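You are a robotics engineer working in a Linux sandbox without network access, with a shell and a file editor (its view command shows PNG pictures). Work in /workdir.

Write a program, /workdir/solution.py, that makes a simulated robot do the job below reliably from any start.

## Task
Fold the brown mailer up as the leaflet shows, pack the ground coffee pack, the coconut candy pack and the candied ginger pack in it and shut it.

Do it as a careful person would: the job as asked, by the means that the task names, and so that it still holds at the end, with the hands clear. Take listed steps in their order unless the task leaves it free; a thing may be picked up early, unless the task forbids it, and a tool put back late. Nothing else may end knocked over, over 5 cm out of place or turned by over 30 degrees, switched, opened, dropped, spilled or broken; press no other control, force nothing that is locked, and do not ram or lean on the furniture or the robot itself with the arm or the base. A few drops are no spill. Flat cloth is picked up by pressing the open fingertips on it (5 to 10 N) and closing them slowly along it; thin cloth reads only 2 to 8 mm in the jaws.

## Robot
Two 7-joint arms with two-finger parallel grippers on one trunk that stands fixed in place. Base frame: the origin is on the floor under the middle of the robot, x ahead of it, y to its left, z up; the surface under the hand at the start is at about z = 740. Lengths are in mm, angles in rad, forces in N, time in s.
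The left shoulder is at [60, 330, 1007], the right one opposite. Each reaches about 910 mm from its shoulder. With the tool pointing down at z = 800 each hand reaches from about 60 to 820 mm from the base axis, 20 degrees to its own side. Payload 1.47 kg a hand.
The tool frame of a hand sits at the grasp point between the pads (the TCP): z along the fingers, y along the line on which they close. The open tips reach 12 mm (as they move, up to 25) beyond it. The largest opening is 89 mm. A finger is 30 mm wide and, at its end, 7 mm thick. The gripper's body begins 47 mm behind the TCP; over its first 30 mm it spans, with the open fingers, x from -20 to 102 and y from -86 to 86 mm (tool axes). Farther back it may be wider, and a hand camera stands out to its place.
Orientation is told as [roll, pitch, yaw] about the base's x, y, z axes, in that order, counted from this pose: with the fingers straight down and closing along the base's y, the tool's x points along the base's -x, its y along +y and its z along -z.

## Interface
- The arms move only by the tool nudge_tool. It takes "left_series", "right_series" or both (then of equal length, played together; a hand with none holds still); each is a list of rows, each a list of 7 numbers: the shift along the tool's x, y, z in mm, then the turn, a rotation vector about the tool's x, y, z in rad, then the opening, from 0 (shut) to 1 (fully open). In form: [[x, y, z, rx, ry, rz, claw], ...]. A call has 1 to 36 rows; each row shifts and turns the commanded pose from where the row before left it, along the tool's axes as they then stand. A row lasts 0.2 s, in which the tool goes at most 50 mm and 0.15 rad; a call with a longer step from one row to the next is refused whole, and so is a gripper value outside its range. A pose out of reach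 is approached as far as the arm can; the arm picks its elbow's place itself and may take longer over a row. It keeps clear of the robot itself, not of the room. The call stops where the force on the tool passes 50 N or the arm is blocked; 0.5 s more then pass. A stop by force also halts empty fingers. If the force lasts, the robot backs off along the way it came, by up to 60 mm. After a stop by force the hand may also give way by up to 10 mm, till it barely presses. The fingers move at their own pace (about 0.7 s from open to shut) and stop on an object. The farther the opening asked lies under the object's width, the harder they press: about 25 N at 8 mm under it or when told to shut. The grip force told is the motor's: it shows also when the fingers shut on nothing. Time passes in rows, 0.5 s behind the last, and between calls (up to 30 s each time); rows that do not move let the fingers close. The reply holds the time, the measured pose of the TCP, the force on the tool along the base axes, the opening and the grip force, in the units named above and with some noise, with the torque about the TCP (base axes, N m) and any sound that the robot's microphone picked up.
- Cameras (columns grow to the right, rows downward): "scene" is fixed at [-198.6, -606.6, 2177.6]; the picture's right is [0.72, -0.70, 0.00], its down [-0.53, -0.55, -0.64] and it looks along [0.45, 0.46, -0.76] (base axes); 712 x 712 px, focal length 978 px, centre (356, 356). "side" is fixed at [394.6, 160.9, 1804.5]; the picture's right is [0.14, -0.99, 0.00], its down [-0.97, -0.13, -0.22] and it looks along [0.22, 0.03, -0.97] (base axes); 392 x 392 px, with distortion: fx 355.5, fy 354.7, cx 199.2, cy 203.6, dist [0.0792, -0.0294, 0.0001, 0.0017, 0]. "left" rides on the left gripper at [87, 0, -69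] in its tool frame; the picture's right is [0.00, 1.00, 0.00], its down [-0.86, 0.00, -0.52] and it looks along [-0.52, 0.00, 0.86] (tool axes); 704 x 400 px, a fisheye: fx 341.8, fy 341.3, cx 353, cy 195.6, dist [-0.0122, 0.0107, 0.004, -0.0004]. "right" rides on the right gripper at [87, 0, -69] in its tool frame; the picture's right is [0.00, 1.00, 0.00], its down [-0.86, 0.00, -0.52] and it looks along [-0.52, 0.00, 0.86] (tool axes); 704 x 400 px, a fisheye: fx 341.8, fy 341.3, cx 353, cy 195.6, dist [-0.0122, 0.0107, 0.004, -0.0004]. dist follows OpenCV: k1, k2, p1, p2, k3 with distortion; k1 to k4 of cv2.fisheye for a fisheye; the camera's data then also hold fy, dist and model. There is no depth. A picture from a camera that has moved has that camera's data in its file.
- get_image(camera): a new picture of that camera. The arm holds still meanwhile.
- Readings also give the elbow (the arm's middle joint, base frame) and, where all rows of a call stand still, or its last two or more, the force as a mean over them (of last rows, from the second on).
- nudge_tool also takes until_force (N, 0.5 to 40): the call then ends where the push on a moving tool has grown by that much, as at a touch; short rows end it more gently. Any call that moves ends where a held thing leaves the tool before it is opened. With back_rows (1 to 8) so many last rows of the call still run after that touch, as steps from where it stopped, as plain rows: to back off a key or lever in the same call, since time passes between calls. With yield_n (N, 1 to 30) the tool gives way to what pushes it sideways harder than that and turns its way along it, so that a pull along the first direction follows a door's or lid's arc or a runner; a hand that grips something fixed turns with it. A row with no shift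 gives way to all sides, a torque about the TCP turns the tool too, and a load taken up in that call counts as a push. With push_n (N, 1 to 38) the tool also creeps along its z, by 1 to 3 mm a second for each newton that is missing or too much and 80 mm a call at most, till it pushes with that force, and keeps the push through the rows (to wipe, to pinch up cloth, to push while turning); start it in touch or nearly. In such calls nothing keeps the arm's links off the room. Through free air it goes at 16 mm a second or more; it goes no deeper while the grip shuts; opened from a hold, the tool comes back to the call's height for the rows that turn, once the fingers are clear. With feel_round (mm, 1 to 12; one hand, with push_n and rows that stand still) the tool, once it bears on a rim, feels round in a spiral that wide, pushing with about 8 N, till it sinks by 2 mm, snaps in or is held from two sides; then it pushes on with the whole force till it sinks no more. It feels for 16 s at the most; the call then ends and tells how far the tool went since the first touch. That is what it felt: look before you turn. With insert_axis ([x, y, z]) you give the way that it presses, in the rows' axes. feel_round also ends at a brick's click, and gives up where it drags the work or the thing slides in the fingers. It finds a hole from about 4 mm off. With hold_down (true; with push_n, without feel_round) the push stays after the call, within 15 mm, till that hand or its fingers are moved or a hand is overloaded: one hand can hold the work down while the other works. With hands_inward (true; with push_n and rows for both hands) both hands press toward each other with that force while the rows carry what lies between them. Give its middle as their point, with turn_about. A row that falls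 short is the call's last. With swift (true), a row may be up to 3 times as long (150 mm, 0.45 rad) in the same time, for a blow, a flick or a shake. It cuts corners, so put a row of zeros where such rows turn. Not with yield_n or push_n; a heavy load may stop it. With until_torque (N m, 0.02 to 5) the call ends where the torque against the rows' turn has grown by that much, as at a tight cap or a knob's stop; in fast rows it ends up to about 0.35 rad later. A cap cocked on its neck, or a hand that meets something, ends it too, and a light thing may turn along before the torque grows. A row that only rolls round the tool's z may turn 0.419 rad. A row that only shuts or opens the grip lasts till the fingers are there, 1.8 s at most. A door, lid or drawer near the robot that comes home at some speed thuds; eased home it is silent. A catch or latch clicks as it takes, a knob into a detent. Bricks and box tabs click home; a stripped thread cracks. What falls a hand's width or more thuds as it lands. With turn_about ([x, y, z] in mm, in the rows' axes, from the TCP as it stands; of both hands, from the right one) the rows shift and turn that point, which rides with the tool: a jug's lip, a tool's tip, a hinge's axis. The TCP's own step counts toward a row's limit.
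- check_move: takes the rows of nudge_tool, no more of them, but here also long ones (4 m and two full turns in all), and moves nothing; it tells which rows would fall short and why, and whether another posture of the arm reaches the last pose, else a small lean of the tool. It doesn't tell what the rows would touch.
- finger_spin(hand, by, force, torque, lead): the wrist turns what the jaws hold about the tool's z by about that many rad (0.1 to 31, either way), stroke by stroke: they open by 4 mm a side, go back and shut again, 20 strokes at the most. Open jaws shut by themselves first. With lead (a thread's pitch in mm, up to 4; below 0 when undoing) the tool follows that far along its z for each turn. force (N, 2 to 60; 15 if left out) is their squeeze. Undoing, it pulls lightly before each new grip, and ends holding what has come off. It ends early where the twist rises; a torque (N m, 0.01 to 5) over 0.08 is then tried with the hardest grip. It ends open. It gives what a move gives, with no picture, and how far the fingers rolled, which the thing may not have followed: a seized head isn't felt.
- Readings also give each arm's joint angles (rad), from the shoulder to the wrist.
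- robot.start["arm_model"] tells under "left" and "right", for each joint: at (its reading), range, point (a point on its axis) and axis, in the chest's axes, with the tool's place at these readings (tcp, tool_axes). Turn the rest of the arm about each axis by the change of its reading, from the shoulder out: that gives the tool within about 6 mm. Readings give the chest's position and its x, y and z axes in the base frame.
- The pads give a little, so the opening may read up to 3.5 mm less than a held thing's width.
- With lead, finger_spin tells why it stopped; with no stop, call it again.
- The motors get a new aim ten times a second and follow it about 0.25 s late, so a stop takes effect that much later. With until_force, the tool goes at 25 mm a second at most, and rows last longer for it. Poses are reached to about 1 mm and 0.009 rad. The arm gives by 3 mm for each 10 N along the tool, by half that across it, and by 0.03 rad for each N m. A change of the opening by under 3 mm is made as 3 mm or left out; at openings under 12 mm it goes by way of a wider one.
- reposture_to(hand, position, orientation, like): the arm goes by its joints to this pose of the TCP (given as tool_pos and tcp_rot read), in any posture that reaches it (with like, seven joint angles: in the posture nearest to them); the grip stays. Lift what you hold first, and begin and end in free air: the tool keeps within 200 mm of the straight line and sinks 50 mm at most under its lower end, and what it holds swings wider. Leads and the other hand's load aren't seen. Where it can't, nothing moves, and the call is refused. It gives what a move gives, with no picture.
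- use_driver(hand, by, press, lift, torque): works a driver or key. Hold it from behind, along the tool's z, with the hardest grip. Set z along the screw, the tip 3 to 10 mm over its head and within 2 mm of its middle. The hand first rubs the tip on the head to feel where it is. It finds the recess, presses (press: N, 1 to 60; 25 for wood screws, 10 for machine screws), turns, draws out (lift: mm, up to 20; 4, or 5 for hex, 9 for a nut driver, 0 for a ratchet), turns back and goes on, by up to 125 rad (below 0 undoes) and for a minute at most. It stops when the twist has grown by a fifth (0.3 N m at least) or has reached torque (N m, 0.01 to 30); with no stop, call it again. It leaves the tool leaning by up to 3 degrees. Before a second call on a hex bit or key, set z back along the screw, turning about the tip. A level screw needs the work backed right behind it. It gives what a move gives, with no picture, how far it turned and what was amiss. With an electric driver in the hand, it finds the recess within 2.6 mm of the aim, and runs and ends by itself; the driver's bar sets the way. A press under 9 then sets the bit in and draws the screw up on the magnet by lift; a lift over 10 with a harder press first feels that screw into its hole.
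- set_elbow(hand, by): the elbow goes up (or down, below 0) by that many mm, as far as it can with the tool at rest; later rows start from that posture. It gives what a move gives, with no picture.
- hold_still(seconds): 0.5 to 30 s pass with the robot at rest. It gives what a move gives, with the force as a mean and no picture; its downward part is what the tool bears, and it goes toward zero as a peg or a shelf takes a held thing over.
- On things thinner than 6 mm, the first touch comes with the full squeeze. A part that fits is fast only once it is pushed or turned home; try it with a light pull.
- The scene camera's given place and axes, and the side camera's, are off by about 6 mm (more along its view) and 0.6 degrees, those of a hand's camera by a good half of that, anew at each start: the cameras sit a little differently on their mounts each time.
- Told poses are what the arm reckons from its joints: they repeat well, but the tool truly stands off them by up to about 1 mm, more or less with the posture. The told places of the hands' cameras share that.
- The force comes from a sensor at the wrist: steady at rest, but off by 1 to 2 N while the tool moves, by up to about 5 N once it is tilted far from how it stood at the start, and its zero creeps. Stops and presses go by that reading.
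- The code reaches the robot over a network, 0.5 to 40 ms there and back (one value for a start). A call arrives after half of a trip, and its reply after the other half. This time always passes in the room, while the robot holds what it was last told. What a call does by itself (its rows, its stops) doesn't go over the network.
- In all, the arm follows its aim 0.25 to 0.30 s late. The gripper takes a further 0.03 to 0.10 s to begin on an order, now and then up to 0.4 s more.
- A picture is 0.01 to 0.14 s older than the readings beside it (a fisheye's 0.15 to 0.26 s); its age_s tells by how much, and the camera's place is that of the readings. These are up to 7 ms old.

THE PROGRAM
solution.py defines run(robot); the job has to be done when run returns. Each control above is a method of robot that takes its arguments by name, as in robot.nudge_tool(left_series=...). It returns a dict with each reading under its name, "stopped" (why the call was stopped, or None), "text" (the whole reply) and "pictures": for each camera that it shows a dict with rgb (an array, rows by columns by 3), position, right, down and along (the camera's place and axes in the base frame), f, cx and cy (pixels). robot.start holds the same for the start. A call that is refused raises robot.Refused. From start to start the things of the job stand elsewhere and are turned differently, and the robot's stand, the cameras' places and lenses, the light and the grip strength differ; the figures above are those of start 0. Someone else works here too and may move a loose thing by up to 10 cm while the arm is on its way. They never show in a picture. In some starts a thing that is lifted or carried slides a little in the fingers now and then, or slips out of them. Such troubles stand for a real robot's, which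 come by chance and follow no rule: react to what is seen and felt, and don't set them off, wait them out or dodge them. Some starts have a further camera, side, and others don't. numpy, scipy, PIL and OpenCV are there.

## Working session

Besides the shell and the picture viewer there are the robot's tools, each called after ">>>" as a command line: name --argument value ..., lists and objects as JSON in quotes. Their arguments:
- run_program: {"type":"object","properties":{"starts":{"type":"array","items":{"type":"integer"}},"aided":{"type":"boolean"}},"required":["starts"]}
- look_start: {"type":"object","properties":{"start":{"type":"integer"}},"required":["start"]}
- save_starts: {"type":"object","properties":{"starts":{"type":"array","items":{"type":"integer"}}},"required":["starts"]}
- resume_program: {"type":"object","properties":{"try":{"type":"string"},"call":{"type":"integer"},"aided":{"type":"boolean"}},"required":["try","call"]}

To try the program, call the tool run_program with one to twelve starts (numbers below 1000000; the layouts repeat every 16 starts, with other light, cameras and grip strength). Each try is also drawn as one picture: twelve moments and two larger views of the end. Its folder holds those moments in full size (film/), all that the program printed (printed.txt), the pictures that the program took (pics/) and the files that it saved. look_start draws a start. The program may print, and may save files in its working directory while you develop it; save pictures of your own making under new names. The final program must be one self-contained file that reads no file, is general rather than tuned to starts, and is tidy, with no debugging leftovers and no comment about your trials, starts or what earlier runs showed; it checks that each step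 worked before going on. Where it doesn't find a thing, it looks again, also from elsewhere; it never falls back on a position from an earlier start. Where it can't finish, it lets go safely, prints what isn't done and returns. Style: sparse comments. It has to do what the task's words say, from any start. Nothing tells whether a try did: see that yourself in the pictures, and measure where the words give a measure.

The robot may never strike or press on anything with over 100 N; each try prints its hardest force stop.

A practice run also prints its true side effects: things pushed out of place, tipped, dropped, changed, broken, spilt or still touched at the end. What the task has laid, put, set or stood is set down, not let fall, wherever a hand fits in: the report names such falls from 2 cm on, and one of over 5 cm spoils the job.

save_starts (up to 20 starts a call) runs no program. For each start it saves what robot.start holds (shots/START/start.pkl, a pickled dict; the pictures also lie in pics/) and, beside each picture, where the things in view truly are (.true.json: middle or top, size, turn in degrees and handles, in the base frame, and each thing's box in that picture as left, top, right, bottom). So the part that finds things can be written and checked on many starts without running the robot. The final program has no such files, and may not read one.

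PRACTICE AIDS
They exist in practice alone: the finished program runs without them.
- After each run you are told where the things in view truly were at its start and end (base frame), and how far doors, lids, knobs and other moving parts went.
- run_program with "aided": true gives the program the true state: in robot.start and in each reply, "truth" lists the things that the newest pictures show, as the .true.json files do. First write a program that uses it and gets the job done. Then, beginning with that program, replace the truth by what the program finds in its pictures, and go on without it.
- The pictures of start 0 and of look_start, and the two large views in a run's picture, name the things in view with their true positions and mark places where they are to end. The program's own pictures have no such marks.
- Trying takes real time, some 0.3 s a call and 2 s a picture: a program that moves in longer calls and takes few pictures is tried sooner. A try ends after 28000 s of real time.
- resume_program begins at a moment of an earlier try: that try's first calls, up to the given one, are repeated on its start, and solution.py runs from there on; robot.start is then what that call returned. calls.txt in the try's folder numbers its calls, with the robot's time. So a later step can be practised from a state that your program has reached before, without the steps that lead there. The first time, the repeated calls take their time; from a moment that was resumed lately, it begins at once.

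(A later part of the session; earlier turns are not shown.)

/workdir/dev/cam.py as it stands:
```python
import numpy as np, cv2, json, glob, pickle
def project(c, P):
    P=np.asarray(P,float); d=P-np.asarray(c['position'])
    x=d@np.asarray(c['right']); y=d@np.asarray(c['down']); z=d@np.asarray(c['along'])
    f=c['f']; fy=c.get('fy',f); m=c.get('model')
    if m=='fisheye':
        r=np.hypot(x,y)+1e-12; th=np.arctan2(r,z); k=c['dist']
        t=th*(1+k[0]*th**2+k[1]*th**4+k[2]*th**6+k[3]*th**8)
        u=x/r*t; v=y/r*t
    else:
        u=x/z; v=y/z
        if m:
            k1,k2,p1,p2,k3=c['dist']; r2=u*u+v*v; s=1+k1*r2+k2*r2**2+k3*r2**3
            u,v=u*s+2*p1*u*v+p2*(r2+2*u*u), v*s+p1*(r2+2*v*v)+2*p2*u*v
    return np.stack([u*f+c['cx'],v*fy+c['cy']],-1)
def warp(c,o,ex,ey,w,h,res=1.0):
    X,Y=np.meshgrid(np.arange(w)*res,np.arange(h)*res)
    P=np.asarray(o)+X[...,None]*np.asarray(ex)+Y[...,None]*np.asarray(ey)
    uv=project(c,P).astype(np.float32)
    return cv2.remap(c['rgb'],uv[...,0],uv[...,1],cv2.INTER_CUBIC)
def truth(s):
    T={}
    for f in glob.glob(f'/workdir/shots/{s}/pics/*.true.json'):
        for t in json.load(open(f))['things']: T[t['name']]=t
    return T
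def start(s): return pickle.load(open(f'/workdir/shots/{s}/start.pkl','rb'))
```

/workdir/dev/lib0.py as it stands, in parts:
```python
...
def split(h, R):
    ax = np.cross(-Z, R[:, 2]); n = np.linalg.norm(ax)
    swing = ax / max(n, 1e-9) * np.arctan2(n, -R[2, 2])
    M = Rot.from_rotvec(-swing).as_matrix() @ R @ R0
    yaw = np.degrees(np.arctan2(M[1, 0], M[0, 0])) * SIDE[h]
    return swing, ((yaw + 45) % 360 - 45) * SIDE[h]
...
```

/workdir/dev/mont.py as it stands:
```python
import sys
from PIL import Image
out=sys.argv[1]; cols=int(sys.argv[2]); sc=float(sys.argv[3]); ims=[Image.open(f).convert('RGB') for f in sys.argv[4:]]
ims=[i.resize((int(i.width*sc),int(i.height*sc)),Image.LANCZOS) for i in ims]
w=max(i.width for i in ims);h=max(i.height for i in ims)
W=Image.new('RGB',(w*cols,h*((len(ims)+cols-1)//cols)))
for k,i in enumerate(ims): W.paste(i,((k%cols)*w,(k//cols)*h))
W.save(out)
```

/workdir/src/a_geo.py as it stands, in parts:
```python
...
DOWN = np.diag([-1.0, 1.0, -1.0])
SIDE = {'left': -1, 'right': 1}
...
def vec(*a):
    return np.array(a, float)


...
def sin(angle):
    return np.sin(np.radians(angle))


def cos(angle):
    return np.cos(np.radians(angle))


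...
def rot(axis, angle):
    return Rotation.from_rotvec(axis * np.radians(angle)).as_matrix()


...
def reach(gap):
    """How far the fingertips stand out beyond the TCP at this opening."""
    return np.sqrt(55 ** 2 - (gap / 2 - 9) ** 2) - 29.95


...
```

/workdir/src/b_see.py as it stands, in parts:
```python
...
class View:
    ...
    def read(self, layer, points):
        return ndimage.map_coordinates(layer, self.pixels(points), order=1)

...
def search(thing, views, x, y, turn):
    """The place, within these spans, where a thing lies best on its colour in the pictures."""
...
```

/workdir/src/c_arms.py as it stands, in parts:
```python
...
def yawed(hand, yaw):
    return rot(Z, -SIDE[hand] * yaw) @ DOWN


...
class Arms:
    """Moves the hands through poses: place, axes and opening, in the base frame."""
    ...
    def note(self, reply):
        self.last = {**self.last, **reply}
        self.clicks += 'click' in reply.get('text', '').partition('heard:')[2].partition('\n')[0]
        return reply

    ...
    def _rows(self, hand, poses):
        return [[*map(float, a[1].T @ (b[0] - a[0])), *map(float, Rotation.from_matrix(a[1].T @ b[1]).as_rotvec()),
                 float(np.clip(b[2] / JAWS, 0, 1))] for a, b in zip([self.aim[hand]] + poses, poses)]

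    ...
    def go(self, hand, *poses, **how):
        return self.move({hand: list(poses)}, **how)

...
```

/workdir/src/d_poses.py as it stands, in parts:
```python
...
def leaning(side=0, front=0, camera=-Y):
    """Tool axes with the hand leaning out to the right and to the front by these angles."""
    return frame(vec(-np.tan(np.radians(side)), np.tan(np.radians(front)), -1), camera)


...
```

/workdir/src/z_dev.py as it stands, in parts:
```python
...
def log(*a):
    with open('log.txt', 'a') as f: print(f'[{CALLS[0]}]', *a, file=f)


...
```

```bash
cd /workdir; cat > dev/strokes.py <<'E'
import sys,re,numpy as np,glob
for d in sys.argv[1:]:
  for f in sorted(glob.glob(f'/workdir/runs/{d}*/log.txt')):
    L=open(f).read().split('\n'); out=[]; box=None
    for l in L:
        m=re.search(r'look\d+ mailer x\d share \S+ \[\s*(\S+)\s+(\S+?)\s*\] (\S+)',l)
        if m: box=np.array(m.groups(),float)
        m=re.search(r'press:\d+ t=\d+ (\w):\[\s*(\S+)\s+(\S+)',l)
        if m: site=np.array(m.groups()[1:],float)
        m=re.search(r'slide_to_edge:\d+ t=\d+ (\w):\[\s*(\S+)\s+(\S+).*F\[(.*?)\].*\| \[(\S+), (\S+), \S+\] (\S+)',l)
        if m:
            R=lambda a:np.array([[np.cos(np.radians(a)),-np.sin(np.radians(a))],[np.sin(np.radians(a)),np.cos(np.radians(a))]])
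            end=np.array(m.groups()[1:3],float); nb=np.array(m.groups()[4:],float)
            way=R(box[2])@(end-site); got=nb[:2]+R(nb[2])@site-box[:2]-R(box[2])@site
            want=np.clip((-90-box[2]+180)%360-180,-50,50)
            out.append(f"{m.group(1)}({site[0]:.0f},{site[1]:.0f}) {np.linalg.norm(way):.0f}mm:{got@way/(way@way):.2f} turn {(nb[2]-box[2]+180)%360-180:.0f}/{want:.0f}")
    print(f.split('/')[3],len(out),'; '.join(o for i,o in enumerate(out) if i<3 or re.search(r'\(-?(10\d|9\d|1[56]\d),',o)))
E
python3 dev/strokes.py 048
```

```text
048_start0 2 l(-70,77) 77mm:0.86 turn -16/-23; l(-70,78) 5mm:0.39 turn -3/-7
048_start1 1 l(-70,78) 41mm:0.79 turn -10/-12
048_start2 3 l(-103,0) 91mm:0.71 turn -4/-10; l(-70,78) 102mm:0.82 turn -3/-6; l(-70,78) 9mm:0.90 turn -2/-3
048_start3 0 
048_start5 27 l(-0,1) 137mm:0.70 turn -25/-50; l(-71,79) 48mm:0.19 turn -11/-50; l(-70,78) 46mm:0.27 turn -11/-50
048_start6 45 r(0,78) 41mm:0.12 turn 3/50; r(-0,78) 34mm:-0.09 turn 2/50; r(0,78) 35mm:-0.02 turn 2/50
048_start8 3 r(-0,-0) 98mm:0.76 turn 21/37; r(69,78) 92mm:0.87 turn 13/16; r(70,78) 6mm:0.70 turn 2/3
048_start9 22 r(-0,78) 112mm:0.85 turn -31/-50; l(-1,79) 20mm:1.06 turn -6/-50; l(0,78) 13mm:1.02 turn -4/-50; r(103,-0) 77mm:0.50 turn -17/-50; r(103,0) 65mm:0.69 turn -23/-50
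```

```bash
cd /workdir; for s in 0 1 2 3 5 6 8 9; do echo "== $s"; grep -E "TROUBLE|mounts|colour|note" runs/048_start$s/log.txt | cut -c1-220 | grep -v "out of reach, approached as far as the arm can: row.*\"\]$" | sed 's/out of reach, approached as far as the arm can/OOR/; s/(1 is at the shoulder)//' | awk '!s[substr($0,7,60)]++' | head -14; done
```

```text
== 0
[98] mounts {'left': array([ 0.5,  0.3,  1. , -0.3, -0.1,  0.3]), 'right': array([-0.7, -1.9, -0.6, -0.2, -0.1, -0.6])}
[336]   note: ['heard: click']
[467] colour [np.float32(1.0), np.float32(1.0)]
== 1
[97] mounts {'left': array([-0.2, -3.7, -2.1,  0. ,  0.4,  0.4]), 'right': array([ 0.4, -0.7, -3.4, -0.3, -0.2,  0. ])}
[113] TROUBLE right hand OOR: row 9 (row 9: the arm would meet the robot's body; short by 5.0 mm and 0.0 rad) ['start_back:927', 'reach_under_front:907', 'go:471', 'moved:1168']
== 2
[11]   note: ['right hand OOR: row 6 (row 6: joint 7 at its end ; short by 9.0 mm and 0.087 rad)']
[71] TROUBLE the coconut pack slipped ['park:825']
[83]   note: ['right hand OOR: row 1 (row 1: joint 7 at its end ; short by 24.0 mm and 0.07 rad)']
[87]   note: ['right hand OOR: row 2 (row 2: joint 7 at its end ; short by 32.0 mm and 0.087 rad)']
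[145]   note: ['right hand OOR: row 4 (row 4: joint 7 at its end ; short by 4.0 mm and 0.07 rad)']
[149]   note: ['right hand OOR: row 1 (row 1: joint 7 at its end ; short by 2.0 mm and 0.122 rad)']
[152] mounts {'left': array([ 2.6,  3.8, -3.4, -0.3, -0. , -0. ]), 'right': array([-2.4,  0.2,  2.3,  0.1,  0.2, -0.1])}
[168] TROUBLE right hand OOR: row 4 (row 4: the arm would meet the robot's body; short by 20.0 mm and 0.052 rad) ['start_back:927', 'reach_under_front:907', 'go:471', 'moved:116
== 3
[11]   note: ['right hand OOR: row 7 (row 7: joint 7 at its end ; short by 12.0 mm and 0.122 rad)']
[51]   note: ['right hand OOR: row 1 (row 1: joint 7 at its end ; short by 13.0 mm and 0.122 rad)']
[51] TROUBLE right hand OOR: row 1 (row 1: joint 7 at its end ; short by 13.0 mm and 0.122 rad) ['park:814', 'take:788', 'go:471', 'moved:1168']
[62]   note: ['right hand OOR: row 2 (row 2: joint 7 at its end ; short by 9.0 mm and 0.017 rad)']
[68]   note: ['right hand OOR: row 6 (row 6: joint 7 at its end ; short by 14.0 mm and 0.105 rad)']
== 5
[331] TROUBLE the blank could not be brought to the edge ['slide_to_edge:874']
[541] mounts {'left': array([-0.3,  3.2, -3.9, -0. ,  0.1,  0.1]), 'right': array([ 0.7, -4.1,  3.1,  0.1,  0.1,  0. ])}
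[681]   note: ['left hand OOR: row 2 (row 2: joint 1, 5 at its end ; short by 30.0 mm and 0.122 rad)']
[681] TROUBLE left hand OOR: row 2 (row 2: joint 1, 5 at its end ; short by 30.0 mm and 0.122 rad) ['fold_ears:964', 'go:471', 'moved:1168', 'move:462']
[703]   note: ['left hand OOR: row 1 (row 1: joint 1, 5 at its end ; short by 4.0 mm and 0.105 rad)']
[707]   note: ['left hand OOR: row 25 (row 25: joint 1 at its end ; short by 4.0 mm and 0.035 rad)']
[707] TROUBLE left hand OOR: row 25 (row 25: joint 1 at its end ; short by 4.0 mm and 0.035 rad) ['fold_ears:962', 'go:471', 'moved:1168', 'move:462']
== 6
[314] TROUBLE the blank could not be brought to the edge ['slide_to_edge:874']
[843] mounts {'left': array([-0.4,  0.4,  2.4,  0.1, -0.1, -0.1]), 'right': array([ 0.5, -1. ,  3.4,  0.1, -0.4, -0.2])}
[1085]   note: ['heard: click']
[1205] colour [np.float32(1.0), np.float32(1.0)]
[1319]   note: ['right hand OOR: row 6 (row 6: joint 1 at its end ; short by 12.0 mm and 0.0 rad)']
[1319] TROUBLE right hand OOR: row 6 (row 6: joint 1 at its end ; short by 12.0 mm and 0.0 rad) ['crease_tuck:1021', 'go:471', 'moved:1168', 'move:462']
[1325]   note: ['right hand OOR: row 1 (row 1: joint 1 at its end ; short by 16.0 mm and 0.0 rad)']
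== 8
[116] mounts {'left': array([-0.8,  1.3, -1.2, -0.1,  0.3, -0.2]), 'right': array([ 2.6,  0.6,  3.9, -0.1, -0.3,  0.1])}
[323]   note: ['the left forearm leant on something, up to 25 N']
[323] TROUBLE stopped in row 6 (left hand): the arm was blocked (forearm on something outside); the commanded pose is now the measured one ['roll_side:983', 'go:471', 'moved:1168', 'move:462']
[327]   note: ['the left forearm leant on something, up to 7 N']
[328]   note: ['the left forearm leant on something, up to 6 N']
[329]   note: ['the left forearm leant on something, up to 48 N', 'hardest press of base, trunk or arm so far: 48 N']
[330]   note: ['the left forearm leant on something, up to 53 N', 'hardest press of base, trunk or arm so far: 52 N']
[331]   note: ['the left forearm leant on something, up to 22 N', 'hardest press of base, trunk or arm so far: 52 N']
[332]   note: ['the left forearm leant on something, up to 21 N', 'hardest press of base, trunk or arm so far: 52 N']
[336]   note: ['hardest press of base, trunk or arm so far: 52 N']
[361]   note: ['the left forearm leant on something, up to 37 N', 'hardest press of base, trunk or arm so far: 52 N']
[367]   note: ['the left forearm leant on something, up to 51 N', 'hardest press of base, trunk or arm so far: 52 N']
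[420]   note: ['heard: click', 'hardest press of base, trunk or arm so far: 52 N']
[508] TROUBLE the right top stands at 70 degrees only ['roll_side:999', 'expect:766']
== 9
[287] TROUBLE the blank could not be brought to the edge ['slide_to_edge:874']
[415] mounts {'left': array([-1.2,  0.4,  3.1,  0.1, -0.2, -0. ]), 'right': array([-1.3,  1. ,  5.1, -0.4, -0.2,  0.3])}
[650]   note: ['heard: click']
[694] TROUBLE something is in the way ['roll_side:984', 'feel:476']
[845] colour [np.float32(1.0), np.float32(1.0)]
[969] TROUBLE something is in the way ['crease_tuck:1022', 'feel:476']
[1012]   note: ['right hand OOR: row 25 (row 25: joint 6, 7 at its end ; short by 1.0 mm and 0.122 rad']
[1023]   note: ['right hand OOR: row 1 (row 1: joint 6, 7 at its end ; short by 1.0 mm and 0.122 rad)']
```

```bash
cd /workdir; python3 - <<'E'
import sys; sys.path.insert(0,'dev')
from cam import start
import numpy as np
np.set_printoptions(precision=2,suppress=True,linewidth=200)
S=start(7)
for h in ('left','right'):
    m=S['arm_model'][h]; print(h,{k:v for k,v in m.items() if k!='joints'} if isinstance(m,dict) else m)
    for j in m['joints']: print('  ',j)
for s in range(16):
    S=start(s); print(s,S['chest position'],S['arm_model']['left']['joints'][0]['point'],S['left_joint angles'],S['right_joint angles'],S['left_elbow'],S['right_elbow'])
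E
sed -n '320,324p' runs/048_start8/calls.txt | cut -c1-300; ls runs/048_start8/film
```

```text
left {'at': [-0.50702, 0.39933, 0.795, 1.59907, -0.29548, 1.26868, -2.8037], 'range': [[-3.05433, 3.05433], [-2.02458, 2.05949], [-3.05433, 3.05433], [-0.05236, 3.15905], [-3.05433, 3.05433], [-1.65806, 3.10669], [-3.05433, 3.05433]], 'point': [[60.0, 330.0, 0.0], [60.0, 330.0, 0.0], [159.6, 385.3, 269.9], [207.4, 369.0, 255.7], [544.2, 274.8, 224.3], [544.2, 274.8, 224.3], [615.9, 249.7, 127.2]], 'axis': [[0.0, 0.0, -1.0], [-0.4856, 0.8742, 0.0], [-0.3399, -0.1888, -0.9213], [0.2348, 0.9316, -0.2775], [-0.9007, 0.3159, 0.2983], [0.3311, 0.9436, 0.0004], [0.0007, -0.0007, 1.0]], 'slides': [False, False, False, False, False, False, False], 'tcp': [615.8, 249.8, -22.6], 'tool_axes': [[-1.0, -0.0004, 0.0007], [-0.0004, 1.0, 0.0007], [-0.0007, 0.0007, -1.0]]}
320 489.6 s nudge_tool
321 490.3 s nudge_tool
322 490.3 s get_image
323 491.9 s nudge_tool
324 491.9 s get_image
00_0s.png
01_93s.png
02_298s.png
03_441s.png
04_529s.png
05_649s.png
06_667s.png
07_730s.png
08_740s.png
09_793s.png
10_814s.png
11_840s.pngTraceback (most recent call last):
  File "<stdin>", line 8, in <module>
KeyError: 'joints'
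```

View /workdir/runs/048_start8/film.png

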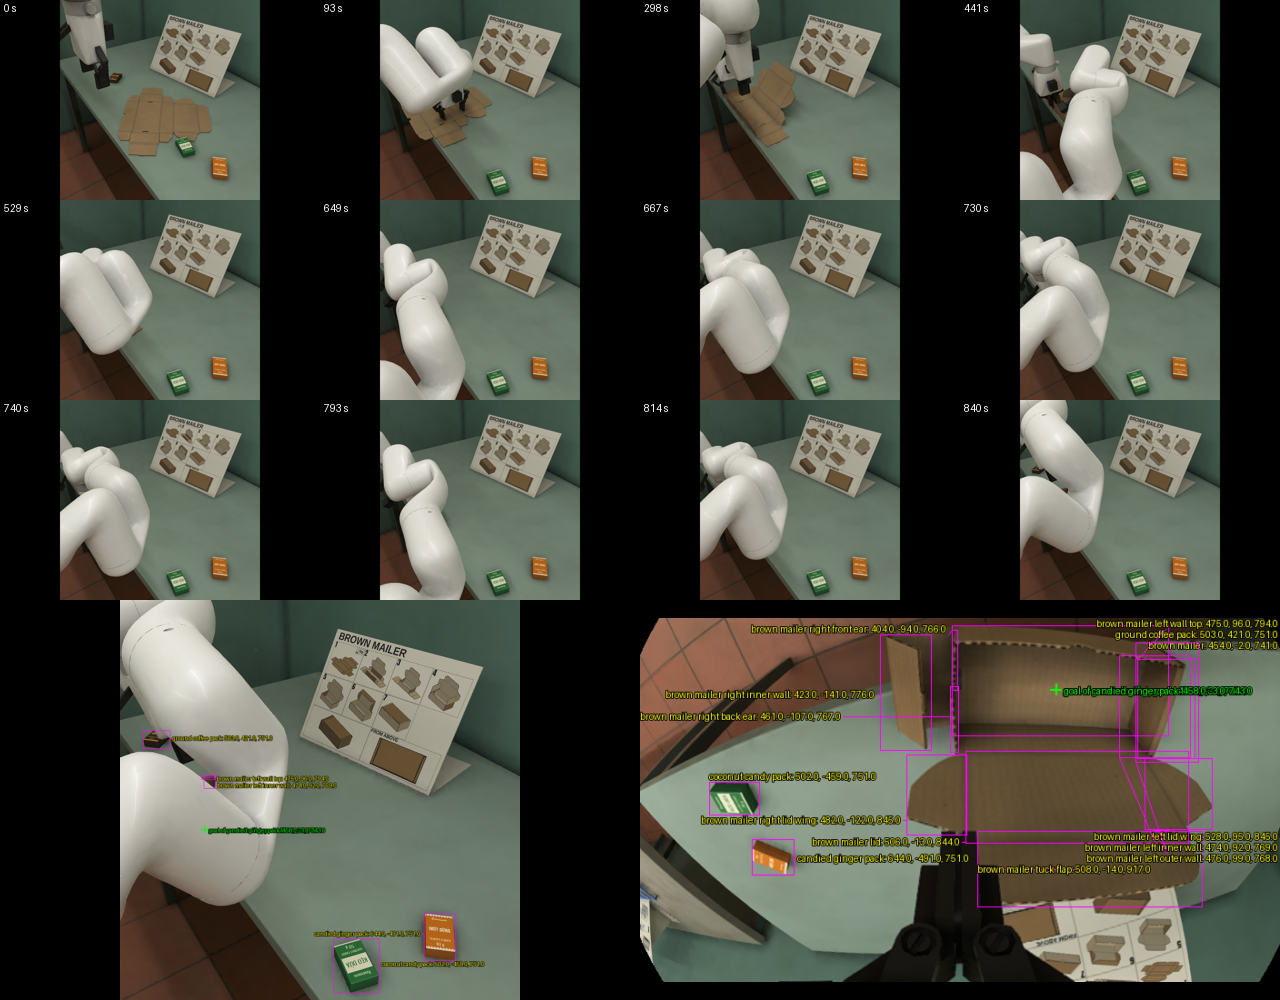

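```bash
cd /workdir; python3 - <<'E'
import sys; sys.path.insert(0,'dev')
from cam import start
import numpy as np
for s in range(16):
    S=start(s); print(s,S['chest position'],S['arm_model']['left']['point'][0],np.round(S['left_joint angles'],2),np.round(S['right_joint angles'],2),np.int32(S['left_elbow']),np.int32(S['right_elbow']),np.int32(S['left_tool_pos']),np.int32(S['right_tool_pos']))
print(start(7)['arm_model']['right'])
E
grep -h "joint angles" -r runs/047_start7 | head -3; ls runs/047_start7/pics | head -5; cat runs/047_start7/pics/$(ls runs/047_start7/pics | grep json | head -1) | head -c 600
```

```text
0 [-0.0, -0.0, 1007.1] [60.0, 330.0, 0.0] [ 1.18 -0.45 -0.83  2.03 -0.33  1.43 -2.69] [ 1.45 -0.38 -0.9   2.16 -0.31  1.24 -2.45] [  61  433 1286] [  90 -414 1291] [ 454  269 1063] [ 433 -161 1004]
1 [-0.1, 0.1, 1007.0] [60.0, 330.0, 0.0] [ 0.28 -0.05  0.03  2.02  0.    1.17 -2.84] [ 1.3  -0.75 -0.72  2.15 -0.47  1.6  -2.43] [  96  317 1301] [  48 -503 1248] [499 191 993] [ 385 -256 1081]
2 [0.0, -0.1, 1006.9] [60.0, 330.0, 0.0] [ 0.69 -0.28 -0.25  2.12 -0.07  1.3  -2.68] [-0.66  0.13 -0.06  1.77  0.01  1.24  2.42] [  44  360 1303] [ 130 -389 1289] [ 428  174 1036] [ 448 -670 1004]
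3 [0.0, -0.1, 1007.1] [60.0, 330.0, 0.0] [ 0.72 -0.12 -0.2   2.   -0.03  1.26 -2.62] [-0.46 -0.26 -0.42  2.26 -0.12  1.13  2.33] [  79  328 1304] [  25 -336 1303] [ 448  116 1026] [ 306 -645  977]
4 [0.1, 0.0, 1007.0] [60.0, 330.0, 0.0] [ 0.68 -0.15 -0.31  2.15 -0.05  1.13 -2.75] [ 1.36 -0.36 -0.99  2.2  -0.33  1.17 -2.61] [  75  338 1303] [  86 -415 1290] [463 181 982] [ 461 -224  977]
5 [0.1, -0.2, 1007.1] [60.0, 330.0, 0.0] [ 1.28 -0.5  -0.9   2.14 -0.4   1.35 -2.61] [ 1.45 -0.33 -0.89  2.11 -0.27  1.26 -2.47] [  67  449 1279] [  93 -399 1294] [ 448  257 1028] [ 438 -150 1013]
6 [0.2, -0.1, 1007.1] [60.0, 330.0, 0.0] [ 0.45 -0.1   0.05  2.09  0.    1.15 -2.64] [ 1.4  -0.57 -0.83  2.15 -0.42  1.42 -2.41] [  80  317 1304] [  76 -464 1272] [448 115 987] [ 415 -205 1044]
7 [-0.1, -0.0, 1007.0] [60.0, 330.0, 0.0] [-0.51  0.4   0.79  1.6  -0.3   1.27 -2.8 ] [ 1.49 -0.4  -0.88  2.01 -0.31  1.41 -2.44] [ 207  368 1263] [  92 -418 1288] [615 249 984] [ 434 -160 1059]
8 [0.1, 0.0, 1007.0] [60.0, 330.0, 0.0] [ 0.47  0.04  0.15  1.88 -0.01  1.21 -2.52] [ 1.01 -0.74 -0.57  2.22 -0.38  1.58 -2.58] [ 115  294 1297] [  -3 -485 1253] [ 460   48 1003] [ 365 -285 1081]
9 [0.2, -0.0, 1007.1] [60.0, 330.0, 0.0] [ 0.5  -0.06  0.04  1.92  0.    1.28 -2.6 ] [ 1.34 -0.24 -1.07  2.07 -0.23  1.2  -2.78] [  90  310 1303] [  94 -384 1297] [ 453   89 1031] [ 495 -252  996]
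10 [-0.1, -0.1, 1007.0] [60.0, 330.0, 0.0] [ 0.72 -0.12 -0.2   2.01 -0.03  1.25 -2.62] [ 1.7  -0.69 -1.16  2.2  -0.65  1.32 -2.3 ] [  79  328 1304] [ 129 -492 1245] [ 447  116 1021] [ 448 -209  973]
11 [0.2, -0.0, 1007.1] [60.0, 330.0, 0.0] [ 0.67 -0.35 -0.27  2.17 -0.1   1.32 -2.7 ] [-0.49  0.13 -0.21  1.6   0.03  1.41  2.44] [  27  374 1299] [ 133 -382 1291] [ 417  200 1041] [ 460 -655 1066]
12 [0.1, -0.1, 1007.1] [60.0, 330.0, 0.0] [ 0.16  0.31  0.51  1.41 -0.15  1.47 -2.48] [ 1.28 -0.74 -0.72  2.17 -0.47  1.58 -2.44] [ 186  283 1273] [  44 -502 1249] [ 528   31 1066] [ 384 -258 1073]
13 [0.1, 0.2, 1007.0] [60.0, 330.0, 0.0] [ 1.06 -0.4  -0.39  2.1  -0.15  1.41 -2.42] [ 1.43 -0.52 -0.83  2.09 -0.38  1.44 -2.42] [  44  400 1296] [  82 -450 1278] [ 370  125 1071] [ 420 -192 1056]
14 [-0.1, -0.1, 1007.1] [60.0, 330.0, 0.0] [ 0.75 -0.28 -0.1   2.01 -0.03  1.4  -2.48] [ 1.42 -0.68 -1.02  2.22 -0.58  1.36 -2.49] [  42  354 1303] [  79 -499 1251] [ 380   94 1075] [ 442 -276  996]
15 [-0.0, 0.0, 1007.1] [60.0, 330.0, 0.0] [ 0.68 -0.29 -0.25  2.04 -0.07  1.38 -2.68] [-1.09  0.61  1.5   1.75 -0.62  1.39 -2.62] [  41  362 1301] [ 185 -457 1245] [ 427  177 1066] [ 574 -283  996]
{'at': [1.49034, -0.40509, -0.88174, 2.0087, -0.31398, 1.40604, -2.43753], 'range': [[-3.05433, 3.05433], [-2.02458, 2.05949], [-3.05433, 3.05433], [-0.05236, 3.15905], [-3.05433, 3.05433], [-1.65806, 3.10669], [-3.05433, 3.05433]], 'point': [[60.0, -330.0, 0.0], [60.0, -330.0, 0.0], [50.7, -445.1, 269.3], [93.6, -417.8, 282.4], [376.0, -209.8, 299.4], [376.0, -209.8, 299.4], [434.1, -160.6, 202.5]], 'axis': [[0.0, 0.0, 1.0], [-0.9968, 0.0804, 0.0], [-0.0317, -0.3928, 0.9191], [-0.5767, 0.7582, 0.3042], [0.7527, 0.6379, -0.1628], [-0.6466, 0.7628, -0.0007], [0.0013, 0.0003, -1.0]], 'slides': [False, False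, False, False, False, False, False], 'tcp': [434.3, -160.6, 52.7], 'tool_axes': [[-1.0, 0.001, -0.0013], [0.001, 1.0, 0.0003], [0.0013, 0.0003, -1.0]]}
000_left.json
000_left.png
000_right.json
000_right.png
000_scene.json
{"position": [529.5, 249.5, 1054.0], "right": [0.0009, 1.0, -0.0003], "down": [0.8564, -0.0006, 0.5164], "along": [0.5164, -0.0007, -0.8564], "f": 341.8, "cx": 353.0, "cy": 195.6, "fy": 341.3, "dist": [-0.0122, 0.0107, 0.004, -0.0004], "model": "fisheye", "age_s": 0.245}
```

```bash
cd /workdir; ls runs/048_start1/pics | grep png | tail -32 | tr '\n' ' '; grep -n "" runs/048_start1/log.txt | sed -n '/crease the back/,+8p' | cut -c1-220; cd runs/048_start1/pics; python3 ../../../dev/mont.py /tmp/m.png 2 1.0 $(ls *scene.png | tail -3 | head -1) $(ls *right.png | tail -5 | head -1) $(ls *left.png | tail -4 | head -1) ../film/11*.png
```

```text
094_left.png 095_right.png 098_left.png 099_right.png 102_left.png 103_right.png 107_left.png 108_right.png 111_left.png 112_right.png 117_left.png 118_right.png 130_right.png 132_scene.png 133_left.png 134_right.png 148_left.png 149_right.png 152_left.png 153_right.png 164_right.png 167_scene.png 168_left.png 169_right.png 182_left.png 183_right.png 187_left.png 188_right.png 199_right.png 201_scene.png 202_left.png 203_right.png 32:[97] ===== crease the back wall t=113 edge 229 clicks 0
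33:[102] look16 mailer x2 share 0.91 [287.5  -5.9] -87.7  ERR [-0.3 -0.6] 0.1 TRUE  tilt 0
34:[105] press:496 t=134 l:[-15.5  78.1  11.9] F[0.4 0.4 0.3] w0.0
35:[112] look17 mailer x1 share 0.95 [287.6  -4.8] -87.8  ERR [-0.2  0.6] 0.1 TRUE  tilt 0
36:[113]   note: ["right hand out of reach, approached as far as the arm can: row 9 (row 9: the arm would meet the robot's body; short by 5.0 mm and 0.0 rad)"]
37:[113] TROUBLE right hand out of reach, approached as far as the arm can: row 9 (row 9: the arm would meet the robot's body; short by 5.0 mm and 0.0 rad) ['start_back:927', 'reach_under_front:907', 'go:471', 'moved:116
38:[116]   truth [287.6  -5.2] -88.1  [('cof', -334, 145, 11, -3), ('coc', 414, -2, 11, -52), ('gin', 418, 97, 11, 53)]
39:[129] look18 mailer x2 share 0.94 [285.4  -4.4] -87.9  ERR [-0.7 -0.4] -0.1 TRUE  tilt 0
40:[133] look19 mailer x2 share 0.94 [285.5  -4.3] -87.9  ERR [-0.6 -0.3] -0.1 TRUE  tilt 0
```

View /tmp/m.png

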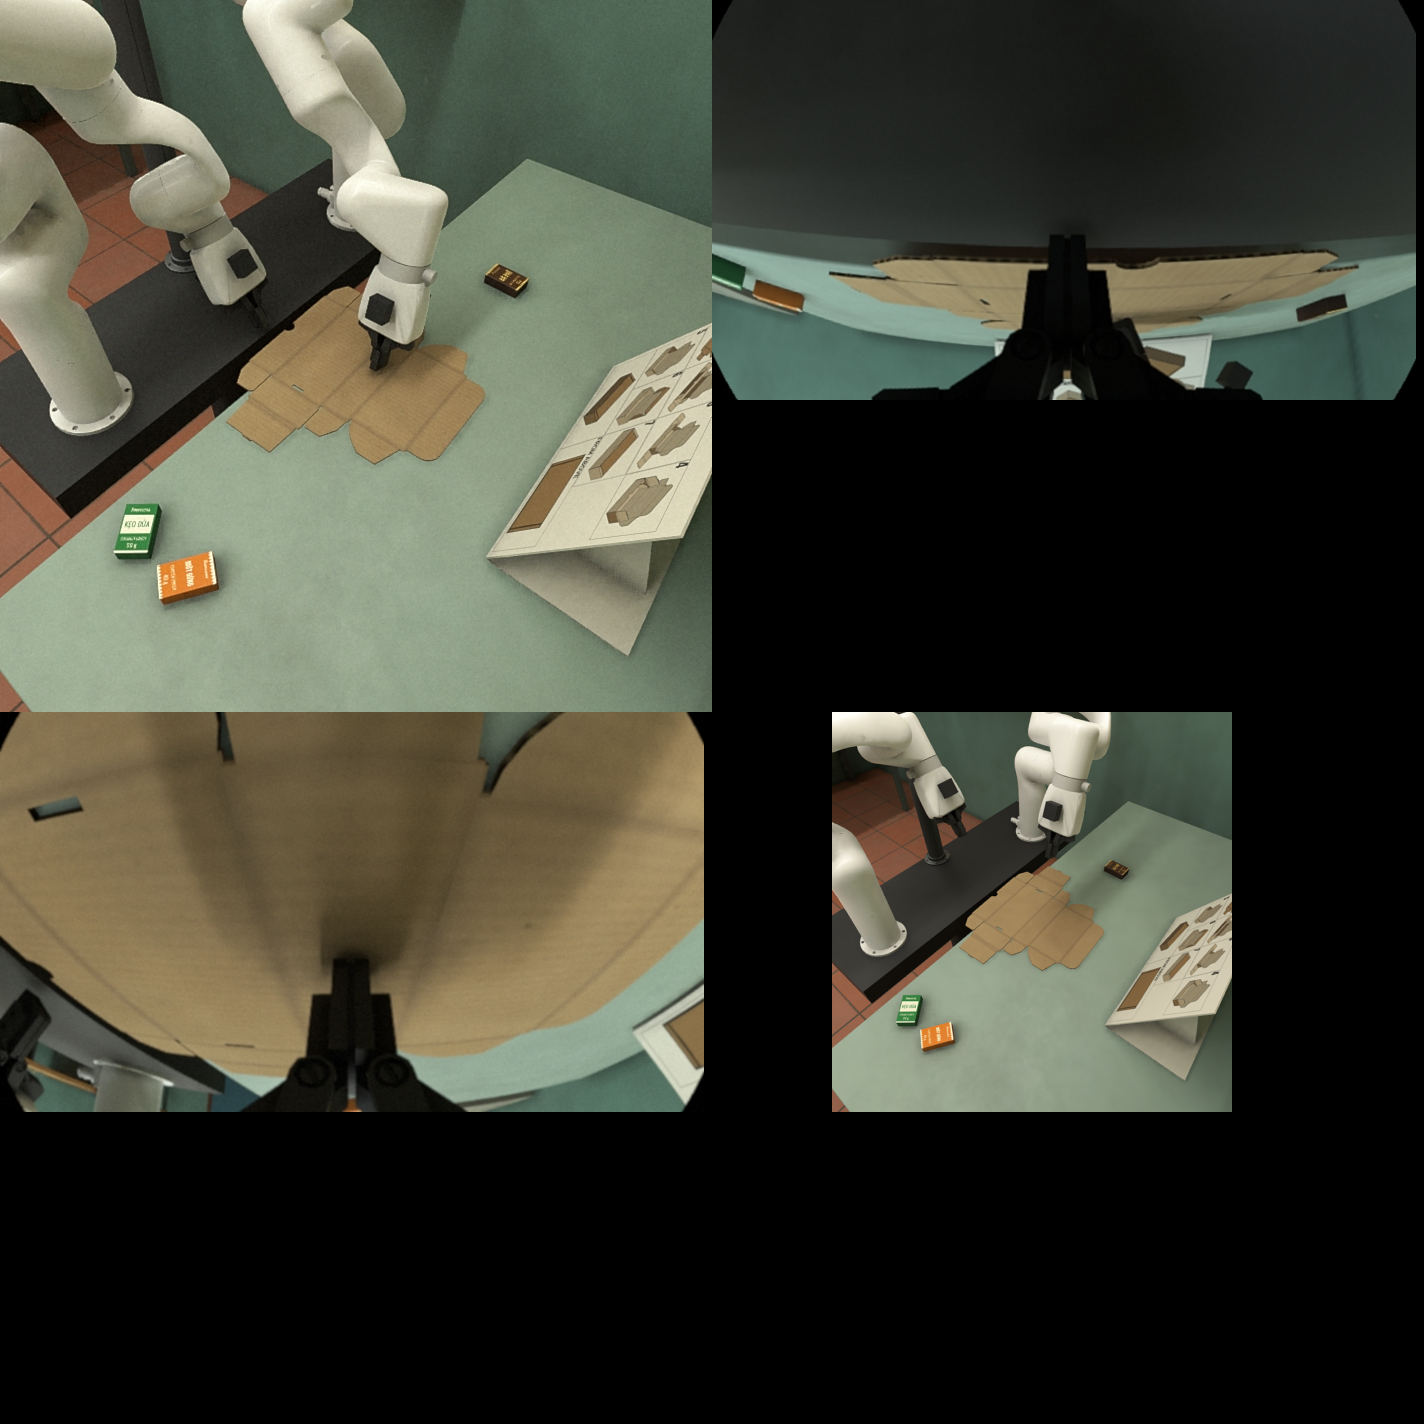

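```bash
cd /workdir; cat > dev/p1.py <<'E'
np.set_printoptions(precision=2,suppress=True,linewidth=200)
def run(robot):
    a=Arms(robot); hand='right'
    def ok(*poses):
        r=robot.check_move(right_series=a._rows(hand,list(poses)))
        return r['text']
    def lowest(x,R,y=-35):
        def pose(z): return vec(x,y,z)-R[:,2]*reach(0),R,0
        lo,hi=660,800
        for _ in range(6):
            m=(lo+hi)/2; t=ok(pose(900),pose(800),pose(m))
            if 'body' in t or 'short' in t: lo=m
            else: hi=m
        return round(hi-740)
    B=rot(Z,-90)
    def reset(h,p,yaw):
        az=np.arctan2(330+SIDE[h]*p[1],p[0]-60); R=yawed(h,yaw)
        like=[az,0,0,2,0,1.2,az+np.radians(yaw)-np.pi]
        t=a.last['t']
        r=a.note(robot.reposture_to(hand=h,position=list(map(float,p)),orientation=list(map(float,Rotation.from_matrix(R@DOWN).as_euler('xyz'))),like=list(map(float,like))))
        a.aim[h]=(p,R,a.aim[h][2]); print(h,'reset',round(r['t']-t,1),r[h+'_joint angles'],r[h+'_tool_pos'],r[h+'_elbow'],r['stopped'])
    for h in SIDE: reset(h,vec(400,-SIDE[h]*200,1000),0)
    for h in SIDE: reset(h,vec(400,-SIDE[h]*200,1000),0)
    a.go(hand,(vec(300,-100,950),DOWN,0)); print(a.last['right_joint angles'])
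    print(ok((vec(100,-35,700),DOWN,0)))
    if robot.start['right_joint angles'][0]>0:
        for name,R in (('vertical',leaning()),('front20',leaning(0,20)),('front30',leaning(0,30)),('side30',leaning(30,0)),('camX front30',leaning(0,30,X))):
            print(name,[(x,lowest(x,B@R)) for x in (120,170,180,190,200,210)])
    for h in SIDE:
        a.go(h,(vec(450,-SIDE[h]*250,900),yawed(h,150),0),(vec(450,-SIDE[h]*250,900),yawed(h,290),0),(vec(400,-SIDE[h]*200,1000),yawed(h,150),0),(None,DOWN,0)); print(h,a.last[h+'_joint angles'],a.last[h+'_elbow'])
        r=a.note(robot.set_elbow(hand=h,by=200)); print(h,'elbow',r[h+'_joint angles'],r[h+'_elbow'],r['t'])
        reset(h,vec(400,-SIDE[h]*200,1000),0)
E
cp solution.py /tmp/keep.py; cat src/a_geo.py src/b_see.py src/c_arms.py src/d_poses.py dev/p1.py > solution.py
```

```text
(no output)
```

>>> run_program --starts '[1,3]'

```text
start 1: the program ran to its end; ended at 52 s after 196 calls; force stops 0; side effects: none; picture: runs/049_start1/film.png
truly, at the start (base frame, mm): brown mailer middle [334.0, -13.0, 741.0], turned -78.0 degrees; ground coffee pack middle [422.0, 334.0, 751.0], turned 89.0 degrees; brown mailer inside top [338.0, -12.0, 743.0], turned -78.0 degrees; coconut candy pack middle [641.0, -224.0, 751.0], turned 40.0 degrees; candied ginger pack middle [380.0, -297.0, 751.0], turned -35.0 degrees; brown mailer left lid wing middle [463.0, 128.0, 741.0], turned to 0.0 degrees (shut 90.0, open 0.0); brown mailer left back ear middle [384.0, 123.0, 741.0], turned to 0.0 degrees (shut 90.0, open 0.0); brown mailer tuck flap middle [557.0, 34.0, 741.0], turned to -0.0 degrees (shut 90.0, open 0.0); brown mailer lid middle [485.0, 19.0, 741.0], turned to -0.0 degrees (shut 90.0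, open 0.0); brown mailer left wall top middle [301.0, 144.0, 741.0], turned to 0.0 degrees (shut 90.0, open 0.0); brown mailer left inner wall middle [295.0, 172.0, 741.0], turned to 0.0 degrees (shut 90.0, open 0.0); brown mailer left outer wall middle [307.0, 114.0, 741.0], turned to -0.0 degrees (shut 90.0, open 0.0); brown mailer back wall middle [411.0, 3.0, 741.0], turned to -0.0 degrees (shut 90.0, open 0.0); leaflet middle [768.0, 57.0, 873.0], turned -89.0 degrees; brown mailer right inner wall middle [373.0, -198.0, 741.0], turned to 0.0 degrees (shut 90.0, open 0.0); brown mailer right wall top middle [367.0, -169.0, 741.0], turned to 0.0 degrees (shut 90.0, open 0.0)
truly, at the end (base frame, mm): brown mailer middle [334.0, -13.0, 741.0], turned -78.0 degrees; ground coffee pack middle [422.0, 334.0, 751.0], turned 89.0 degrees; brown mailer inside top [338.0, -12.0, 743.0], turned -78.0 degrees; coconut candy pack middle [641.0, -224.0, 751.0], turned 40.0 degrees; candied ginger pack middle [380.0, -297.0, 751.0], turned -35.0 degrees; brown mailer right inner wall middle [373.0, -198.0, 741.0], turned to 0.0 degrees (shut 90.0, open 0.0); brown mailer right wall top middle [367.0, -169.0, 741.0], turned to 0.0 degrees (shut 90.0, open 0.0); brown mailer right outer wall middle [361.0, -140.0, 741.0], turned to -0.0 degrees (shut 90.0, open 0.0); brown mailer left back ear middle [384.0, 123.0, 741.0], turned to 0.0 degrees (shut 90.0, open 0.0); brown mailer right back ear middle [435.0, -117.0, 741.0], turned to 0.0 degrees (shut 90.0, open 0.0); brown mailer left lid wing middle [463.0, 128.0, 741.0], turned to 0.0 degrees (shut 90.0, open 0.0); brown mailer left inner wall middle [295.0, 172.0, 741.0], turned to 0.0 degrees (shut 90.0, open 0.0);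 brown mailer left wall top middle [301.0, 144.0, 741.0], turned to 0.0 degrees (shut 90.0, open 0.0); brown mailer left outer wall middle [307.0, 114.0, 741.0], turned to -0.0 degrees (shut 90.0, open 0.0); brown mailer right front ear middle [285.0, -148.0, 741.0], turned to -0.0 degrees (shut 90.0, open 0.0); brown mailer right lid wing middle [509.0, -89.0, 741.0], turned to 0.0 degrees (shut 90.0, open 0.0)
truly, parts that move: brown mailer left lid wing turns from 90 (shut) to 0 (open) degrees: 0 at the start, 0 to 0 on the way, 0 at the end; brown mailer left back ear turns from 90 (shut) to 0 (open) degrees: 0 at the start, 0 to 0 on the way, 0 at the end; brown mailer tuck flap turns from 90 (shut) to 0 (open) degrees: -0 at the start, -0 to -0 on the way, -0 at the end; brown mailer lid turns from 90 (shut) to 0 (open) degrees: -0 at the start, -0 to -0 on the way, -0 at the end; brown mailer left wall top turns from 90 (shut) to 0 (open) degrees: 0 at the start, 0 to 0 on the way, 0 at the end; brown mailer left inner wall turns from 90 (shut) to 0 (open) degrees: 0 at the start, 0 to 0 on the way, 0 at the end; brown mailer left outer wall turns from 90 (shut) to 0 (open) degrees: -0 at the start, -0 to -0 on the way, -0 at the end; brown mailer back wall turns from 90 (shut) to 0 (open) degrees: -0 at the start, -0 to -0 on the way, -0 at the end
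left reset 1.4 [0.747, -0.403, -0.332, 2.318, -0.136, 1.21, -2.655] [399.7, 200.0, 1000.0] [21.1, 390.1, 1296.2] None
right reset 1.4 [0.75, -0.403, -0.333, 2.318, -0.14, 1.21, -2.648] [399.7, -199.7, 999.7] [20.9, -389.9, 1296.2] None
left reset 0.8 [0.745, -0.401, -0.33, 2.318, -0.134, 1.211, -2.656] [399.7, 199.9, 999.8] [20.9, 389.2, 1296.1] None
right reset 0.7 [0.752, -0.405, -0.335, 2.32, -0.141, 1.208, -2.648] [399.8, -200.0, 999.8] [20.9, -389.9, 1296.2] None
[0.874, -0.457, -0.099, 2.525, -0.051, 1.072, -2.334]
right hand would fall short: row 1 (row 1: the arm would meet the robot's body; short by 89.0 mm and 0.0 rad; no clear posture reaches the last pose from here)
vertical [(120, 3), (170, 3), (180, -69), (190, -69), (200, -78), (210, -78)]
front20 [(120, 8), (170, 8), (180, -1), (190, -30), (200, -49), (210, -49)]
front30 [(120, 10), (170, 10), (180, 1), (190, -17), (200, -28), (210, -28)]
side30 [(120, 5), (170, 5), (180, -38), (190, -41), (200, -69), (210, -69)]
camX front30 [(120, 5), (170, 1), (180, -1), (190, -19), (200, -25), (210, -25)]
left [0.962, -0.443, -0.513, 2.318, -0.227, 1.222, -2.573] [33.0, 414.1, 1290.9]
left elbow [0.75, -0.403, -0.335, 2.32, -0.14, 1.206, -2.649] [21.0, 390.1, 1296.0] 31.5
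left reset 0.8 [0.752, -0.405, -0.337, 2.32, -0.141, 1.206, -2.648] [400.3, 199.9, 1000.0] [21.0, 390.1, 1296.0] None
right [0.902, -0.428, -0.464, 2.314, -0.197, 1.22, -2.602] [29.1, -407.0, 1293.0]
right elbow [0.531, -0.382, -0.147, 2.32, -0.056, 1.203, -2.728] [11.1, -368.0, 1298.2] 51.3
right reset 1.1 [0.733, -0.401, -0.321, 2.318, -0.129, 1.21, -2.662] [399.8, -200.0, 1000.3] [19.9, -388.0, 1295.8] None

start 3: the program ran to its end; ended at 51 s after 16 calls; force stops 0; side effects: none; picture: runs/049_start3/film.png
truly, at the start (base frame, mm): brown mailer middle [579.0, -25.0, 741.0], turned -100.0 degrees; ground coffee pack middle [772.0, 155.0, 751.0], turned 94.0 degrees; brown mailer inside top [583.0, -25.0, 743.0], turned -100.0 degrees; coconut candy pack middle [681.0, -295.0, 751.0], turned 81.0 degrees; candied ginger pack middle [760.0, -416.0, 751.0], turned -57.0 degrees; brown mailer left front ear middle [525.0, 109.0, 741.0], turned to -0.0 degrees (shut 90.0, open 0.0); brown mailer front wall middle [502.0, -11.0, 741.0], turned to 0.0 degrees (shut 90.0, open 0.0); brown mailer left outer wall middle [602.0, 103.0, 741.0], turned to -0.0 degrees (shut 90.0, open 0.0); brown mailer left wall top middle [607.0, 133.0, 741.0], turned to -0.0 degrees (shut 90.0, open 0.0); brown mailer left inner wall middle [612.0, 161.0, 741.0], turned to 0.0 degrees (shut 90.0, open 0.0); brown mailer left back ear middle [676.0, 82.0, 741.0], turned to 0.0 degrees (shut 90.0, open 0.0); brown mailer right front ear middle [481.0, -131.0, 741.0], turned to -0.0 degrees (shut 90.0, open 0.0); brown mailer back wall middle [656.0, -39.0, 741.0], turned to -0.0 degrees (shut 90.0, open 0.0); brown mailer right outer wall middle [555.0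, -153.0, 741.0], turned to -0.0 degrees (shut 90.0, open 0.0); brown mailer left lid wing middle [751.0, 57.0, 741.0], turned to 0.0 degrees (shut 90.0, open 0.0); brown mailer right wall top middle [550.0, -182.0, 741.0], turned to 0.0 degrees (shut 90.0, open 0.0)
truly, at the end (base frame, mm): brown mailer middle [579.0, -25.0, 741.0], turned -100.0 degrees; ground coffee pack middle [772.0, 155.0, 751.0], turned 94.0 degrees; brown mailer inside top [583.0, -25.0, 743.0], turned -100.0 degrees; coconut candy pack middle [681.0, -295.0, 751.0], turned 81.0 degrees; candied ginger pack middle [760.0, -416.0, 751.0], turned -57.0 degrees; brown mailer right front ear middle [481.0, -131.0, 741.0], turned to -0.0 degrees (shut 90.0, open 0.0); brown mailer right inner wall middle [545.0, -211.0, 741.0], turned to 0.0 degrees (shut 90.0, open 0.0); brown mailer right wall top middle [550.0, -182.0, 741.0], turned to 0.0 degrees (shut 90.0, open 0.0); brown mailer left front ear middle [525.0, 109.0, 741.0], turned to -0.0 degrees (shut 90.0, open 0.0); brown mailer right outer wall middle [555.0, -153.0, 741.0], turned to -0.0 degrees (shut 90.0, open 0.0); brown mailer front wall middle [502.0, -11.0, 741.0], turned to 0.0 degrees (shut 90.0, open 0.0); brown mailer left inner wall middle [612.0, 161.0, 741.0], turned to 0.0 degrees (shut 90.0, open 0.0); brown mailer left wall top middle [607.0, 133.0, 741.0], turned to -0.0 degrees (shut 90.0, open 0.0); brown mailer left outer wall middle [602.0, 103.0, 741.0], turned to -0.0 degrees (shut 90.0, open 0.0); brown mailer right back ear middle [632.0, -159.0, 741.0], turned to 0.0 degrees (shut 90.0, open 0.0); brown mailer left back ear middle [676.0, 82.0, 741.0], turned to 0.0 degrees (shut 90.0, open 0.0)
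truly, parts that move: brown mailer left front ear turns from 90 (shut) to 0 (open) degrees: -0 at the start, -0 to -0 on the way, -0 at the end; brown mailer front wall turns from 90 (shut) to 0 (open) degrees: 0 at the start, 0 to 0 on the way, 0 at the end; brown mailer left outer wall turns from 90 (shut) to 0 (open) degrees: -0 at the start, -0 to -0 on the way, -0 at the end; brown mailer left wall top turns from 90 (shut) to 0 (open) degrees: -0 at the start, -0 to -0 on the way, -0 at the end; brown mailer left inner wall turns from 90 (shut) to 0 (open) degrees: 0 at the start, 0 to 0 on the way, 0 at the end; brown mailer left back ear turns from 90 (shut) to 0 (open) degrees: 0 at the start, 0 to 0 on the way, 0 at the end; brown mailer right front ear turns from 90 (shut) to 0 (open) degrees: -0 at the start, -0 to -0 on the way, -0 at the end; brown mailer back wall turns from 90 (shut) to 0 (open) degrees: -0 at the start, -0 to -0 on the way, -0 at the end
left reset 1.9 [0.747, -0.4, -0.332, 2.316, -0.138, 1.21, -2.651] [400.6, 199.5, 1000.1] [21.9, 389.0, 1296.2] None
right reset 6.3 [0.784, -0.41, -0.361, 2.32, -0.154, 1.21, -2.637] [399.8, -199.9, 999.8] [22.0, -394.2, 1295.1] None
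left reset 1.6 [0.747, -0.403, -0.33, 2.318, -0.14, 1.21, -2.651] [399.8, 200.0, 1000.0] [20.9, 389.2, 1296.1] None
right reset 0.8 [0.784, -0.408, -0.361, 2.32, -0.154, 1.21, -2.635] [399.9, -200.1, 999.9] [22.0, -394.2, 1295.1] None
[0.873, -0.456, -0.096, 2.527, -0.052, 1.07, -2.327]
right hand would fall short: row 1 (row 1: the arm would meet the robot's body; short by 89.0 mm and 0.0 rad; no clear posture reaches the last pose from here)
left [0.965, -0.442, -0.515, 2.316, -0.227, 1.223, -2.571] [34.0, 414.0, 1291.2]
left elbow [0.744, -0.401, -0.33, 2.32, -0.136, 1.206, -2.651] [21.0, 388.9, 1295.9] 30.8
left reset 0.8 [0.745, -0.401, -0.332, 2.318, -0.138, 1.206, -2.651] [400.6, 200.0, 999.6] [21.0, 388.9, 1295.9] None
right [0.894, -0.424, -0.459, 2.311, -0.194, 1.222, -2.604] [30.0, -405.1, 1292.9]
right elbow [0.555, -0.38, -0.168, 2.314, -0.065, 1.204, -2.717] [12.9, -369.1, 1298.0] 50.4
right reset 1.0 [0.749, -0.401, -0.333, 2.314, -0.136, 1.211, -2.651] [400.1, -199.6, 1000.3] [20.9, -389.0, 1295.9] None
```

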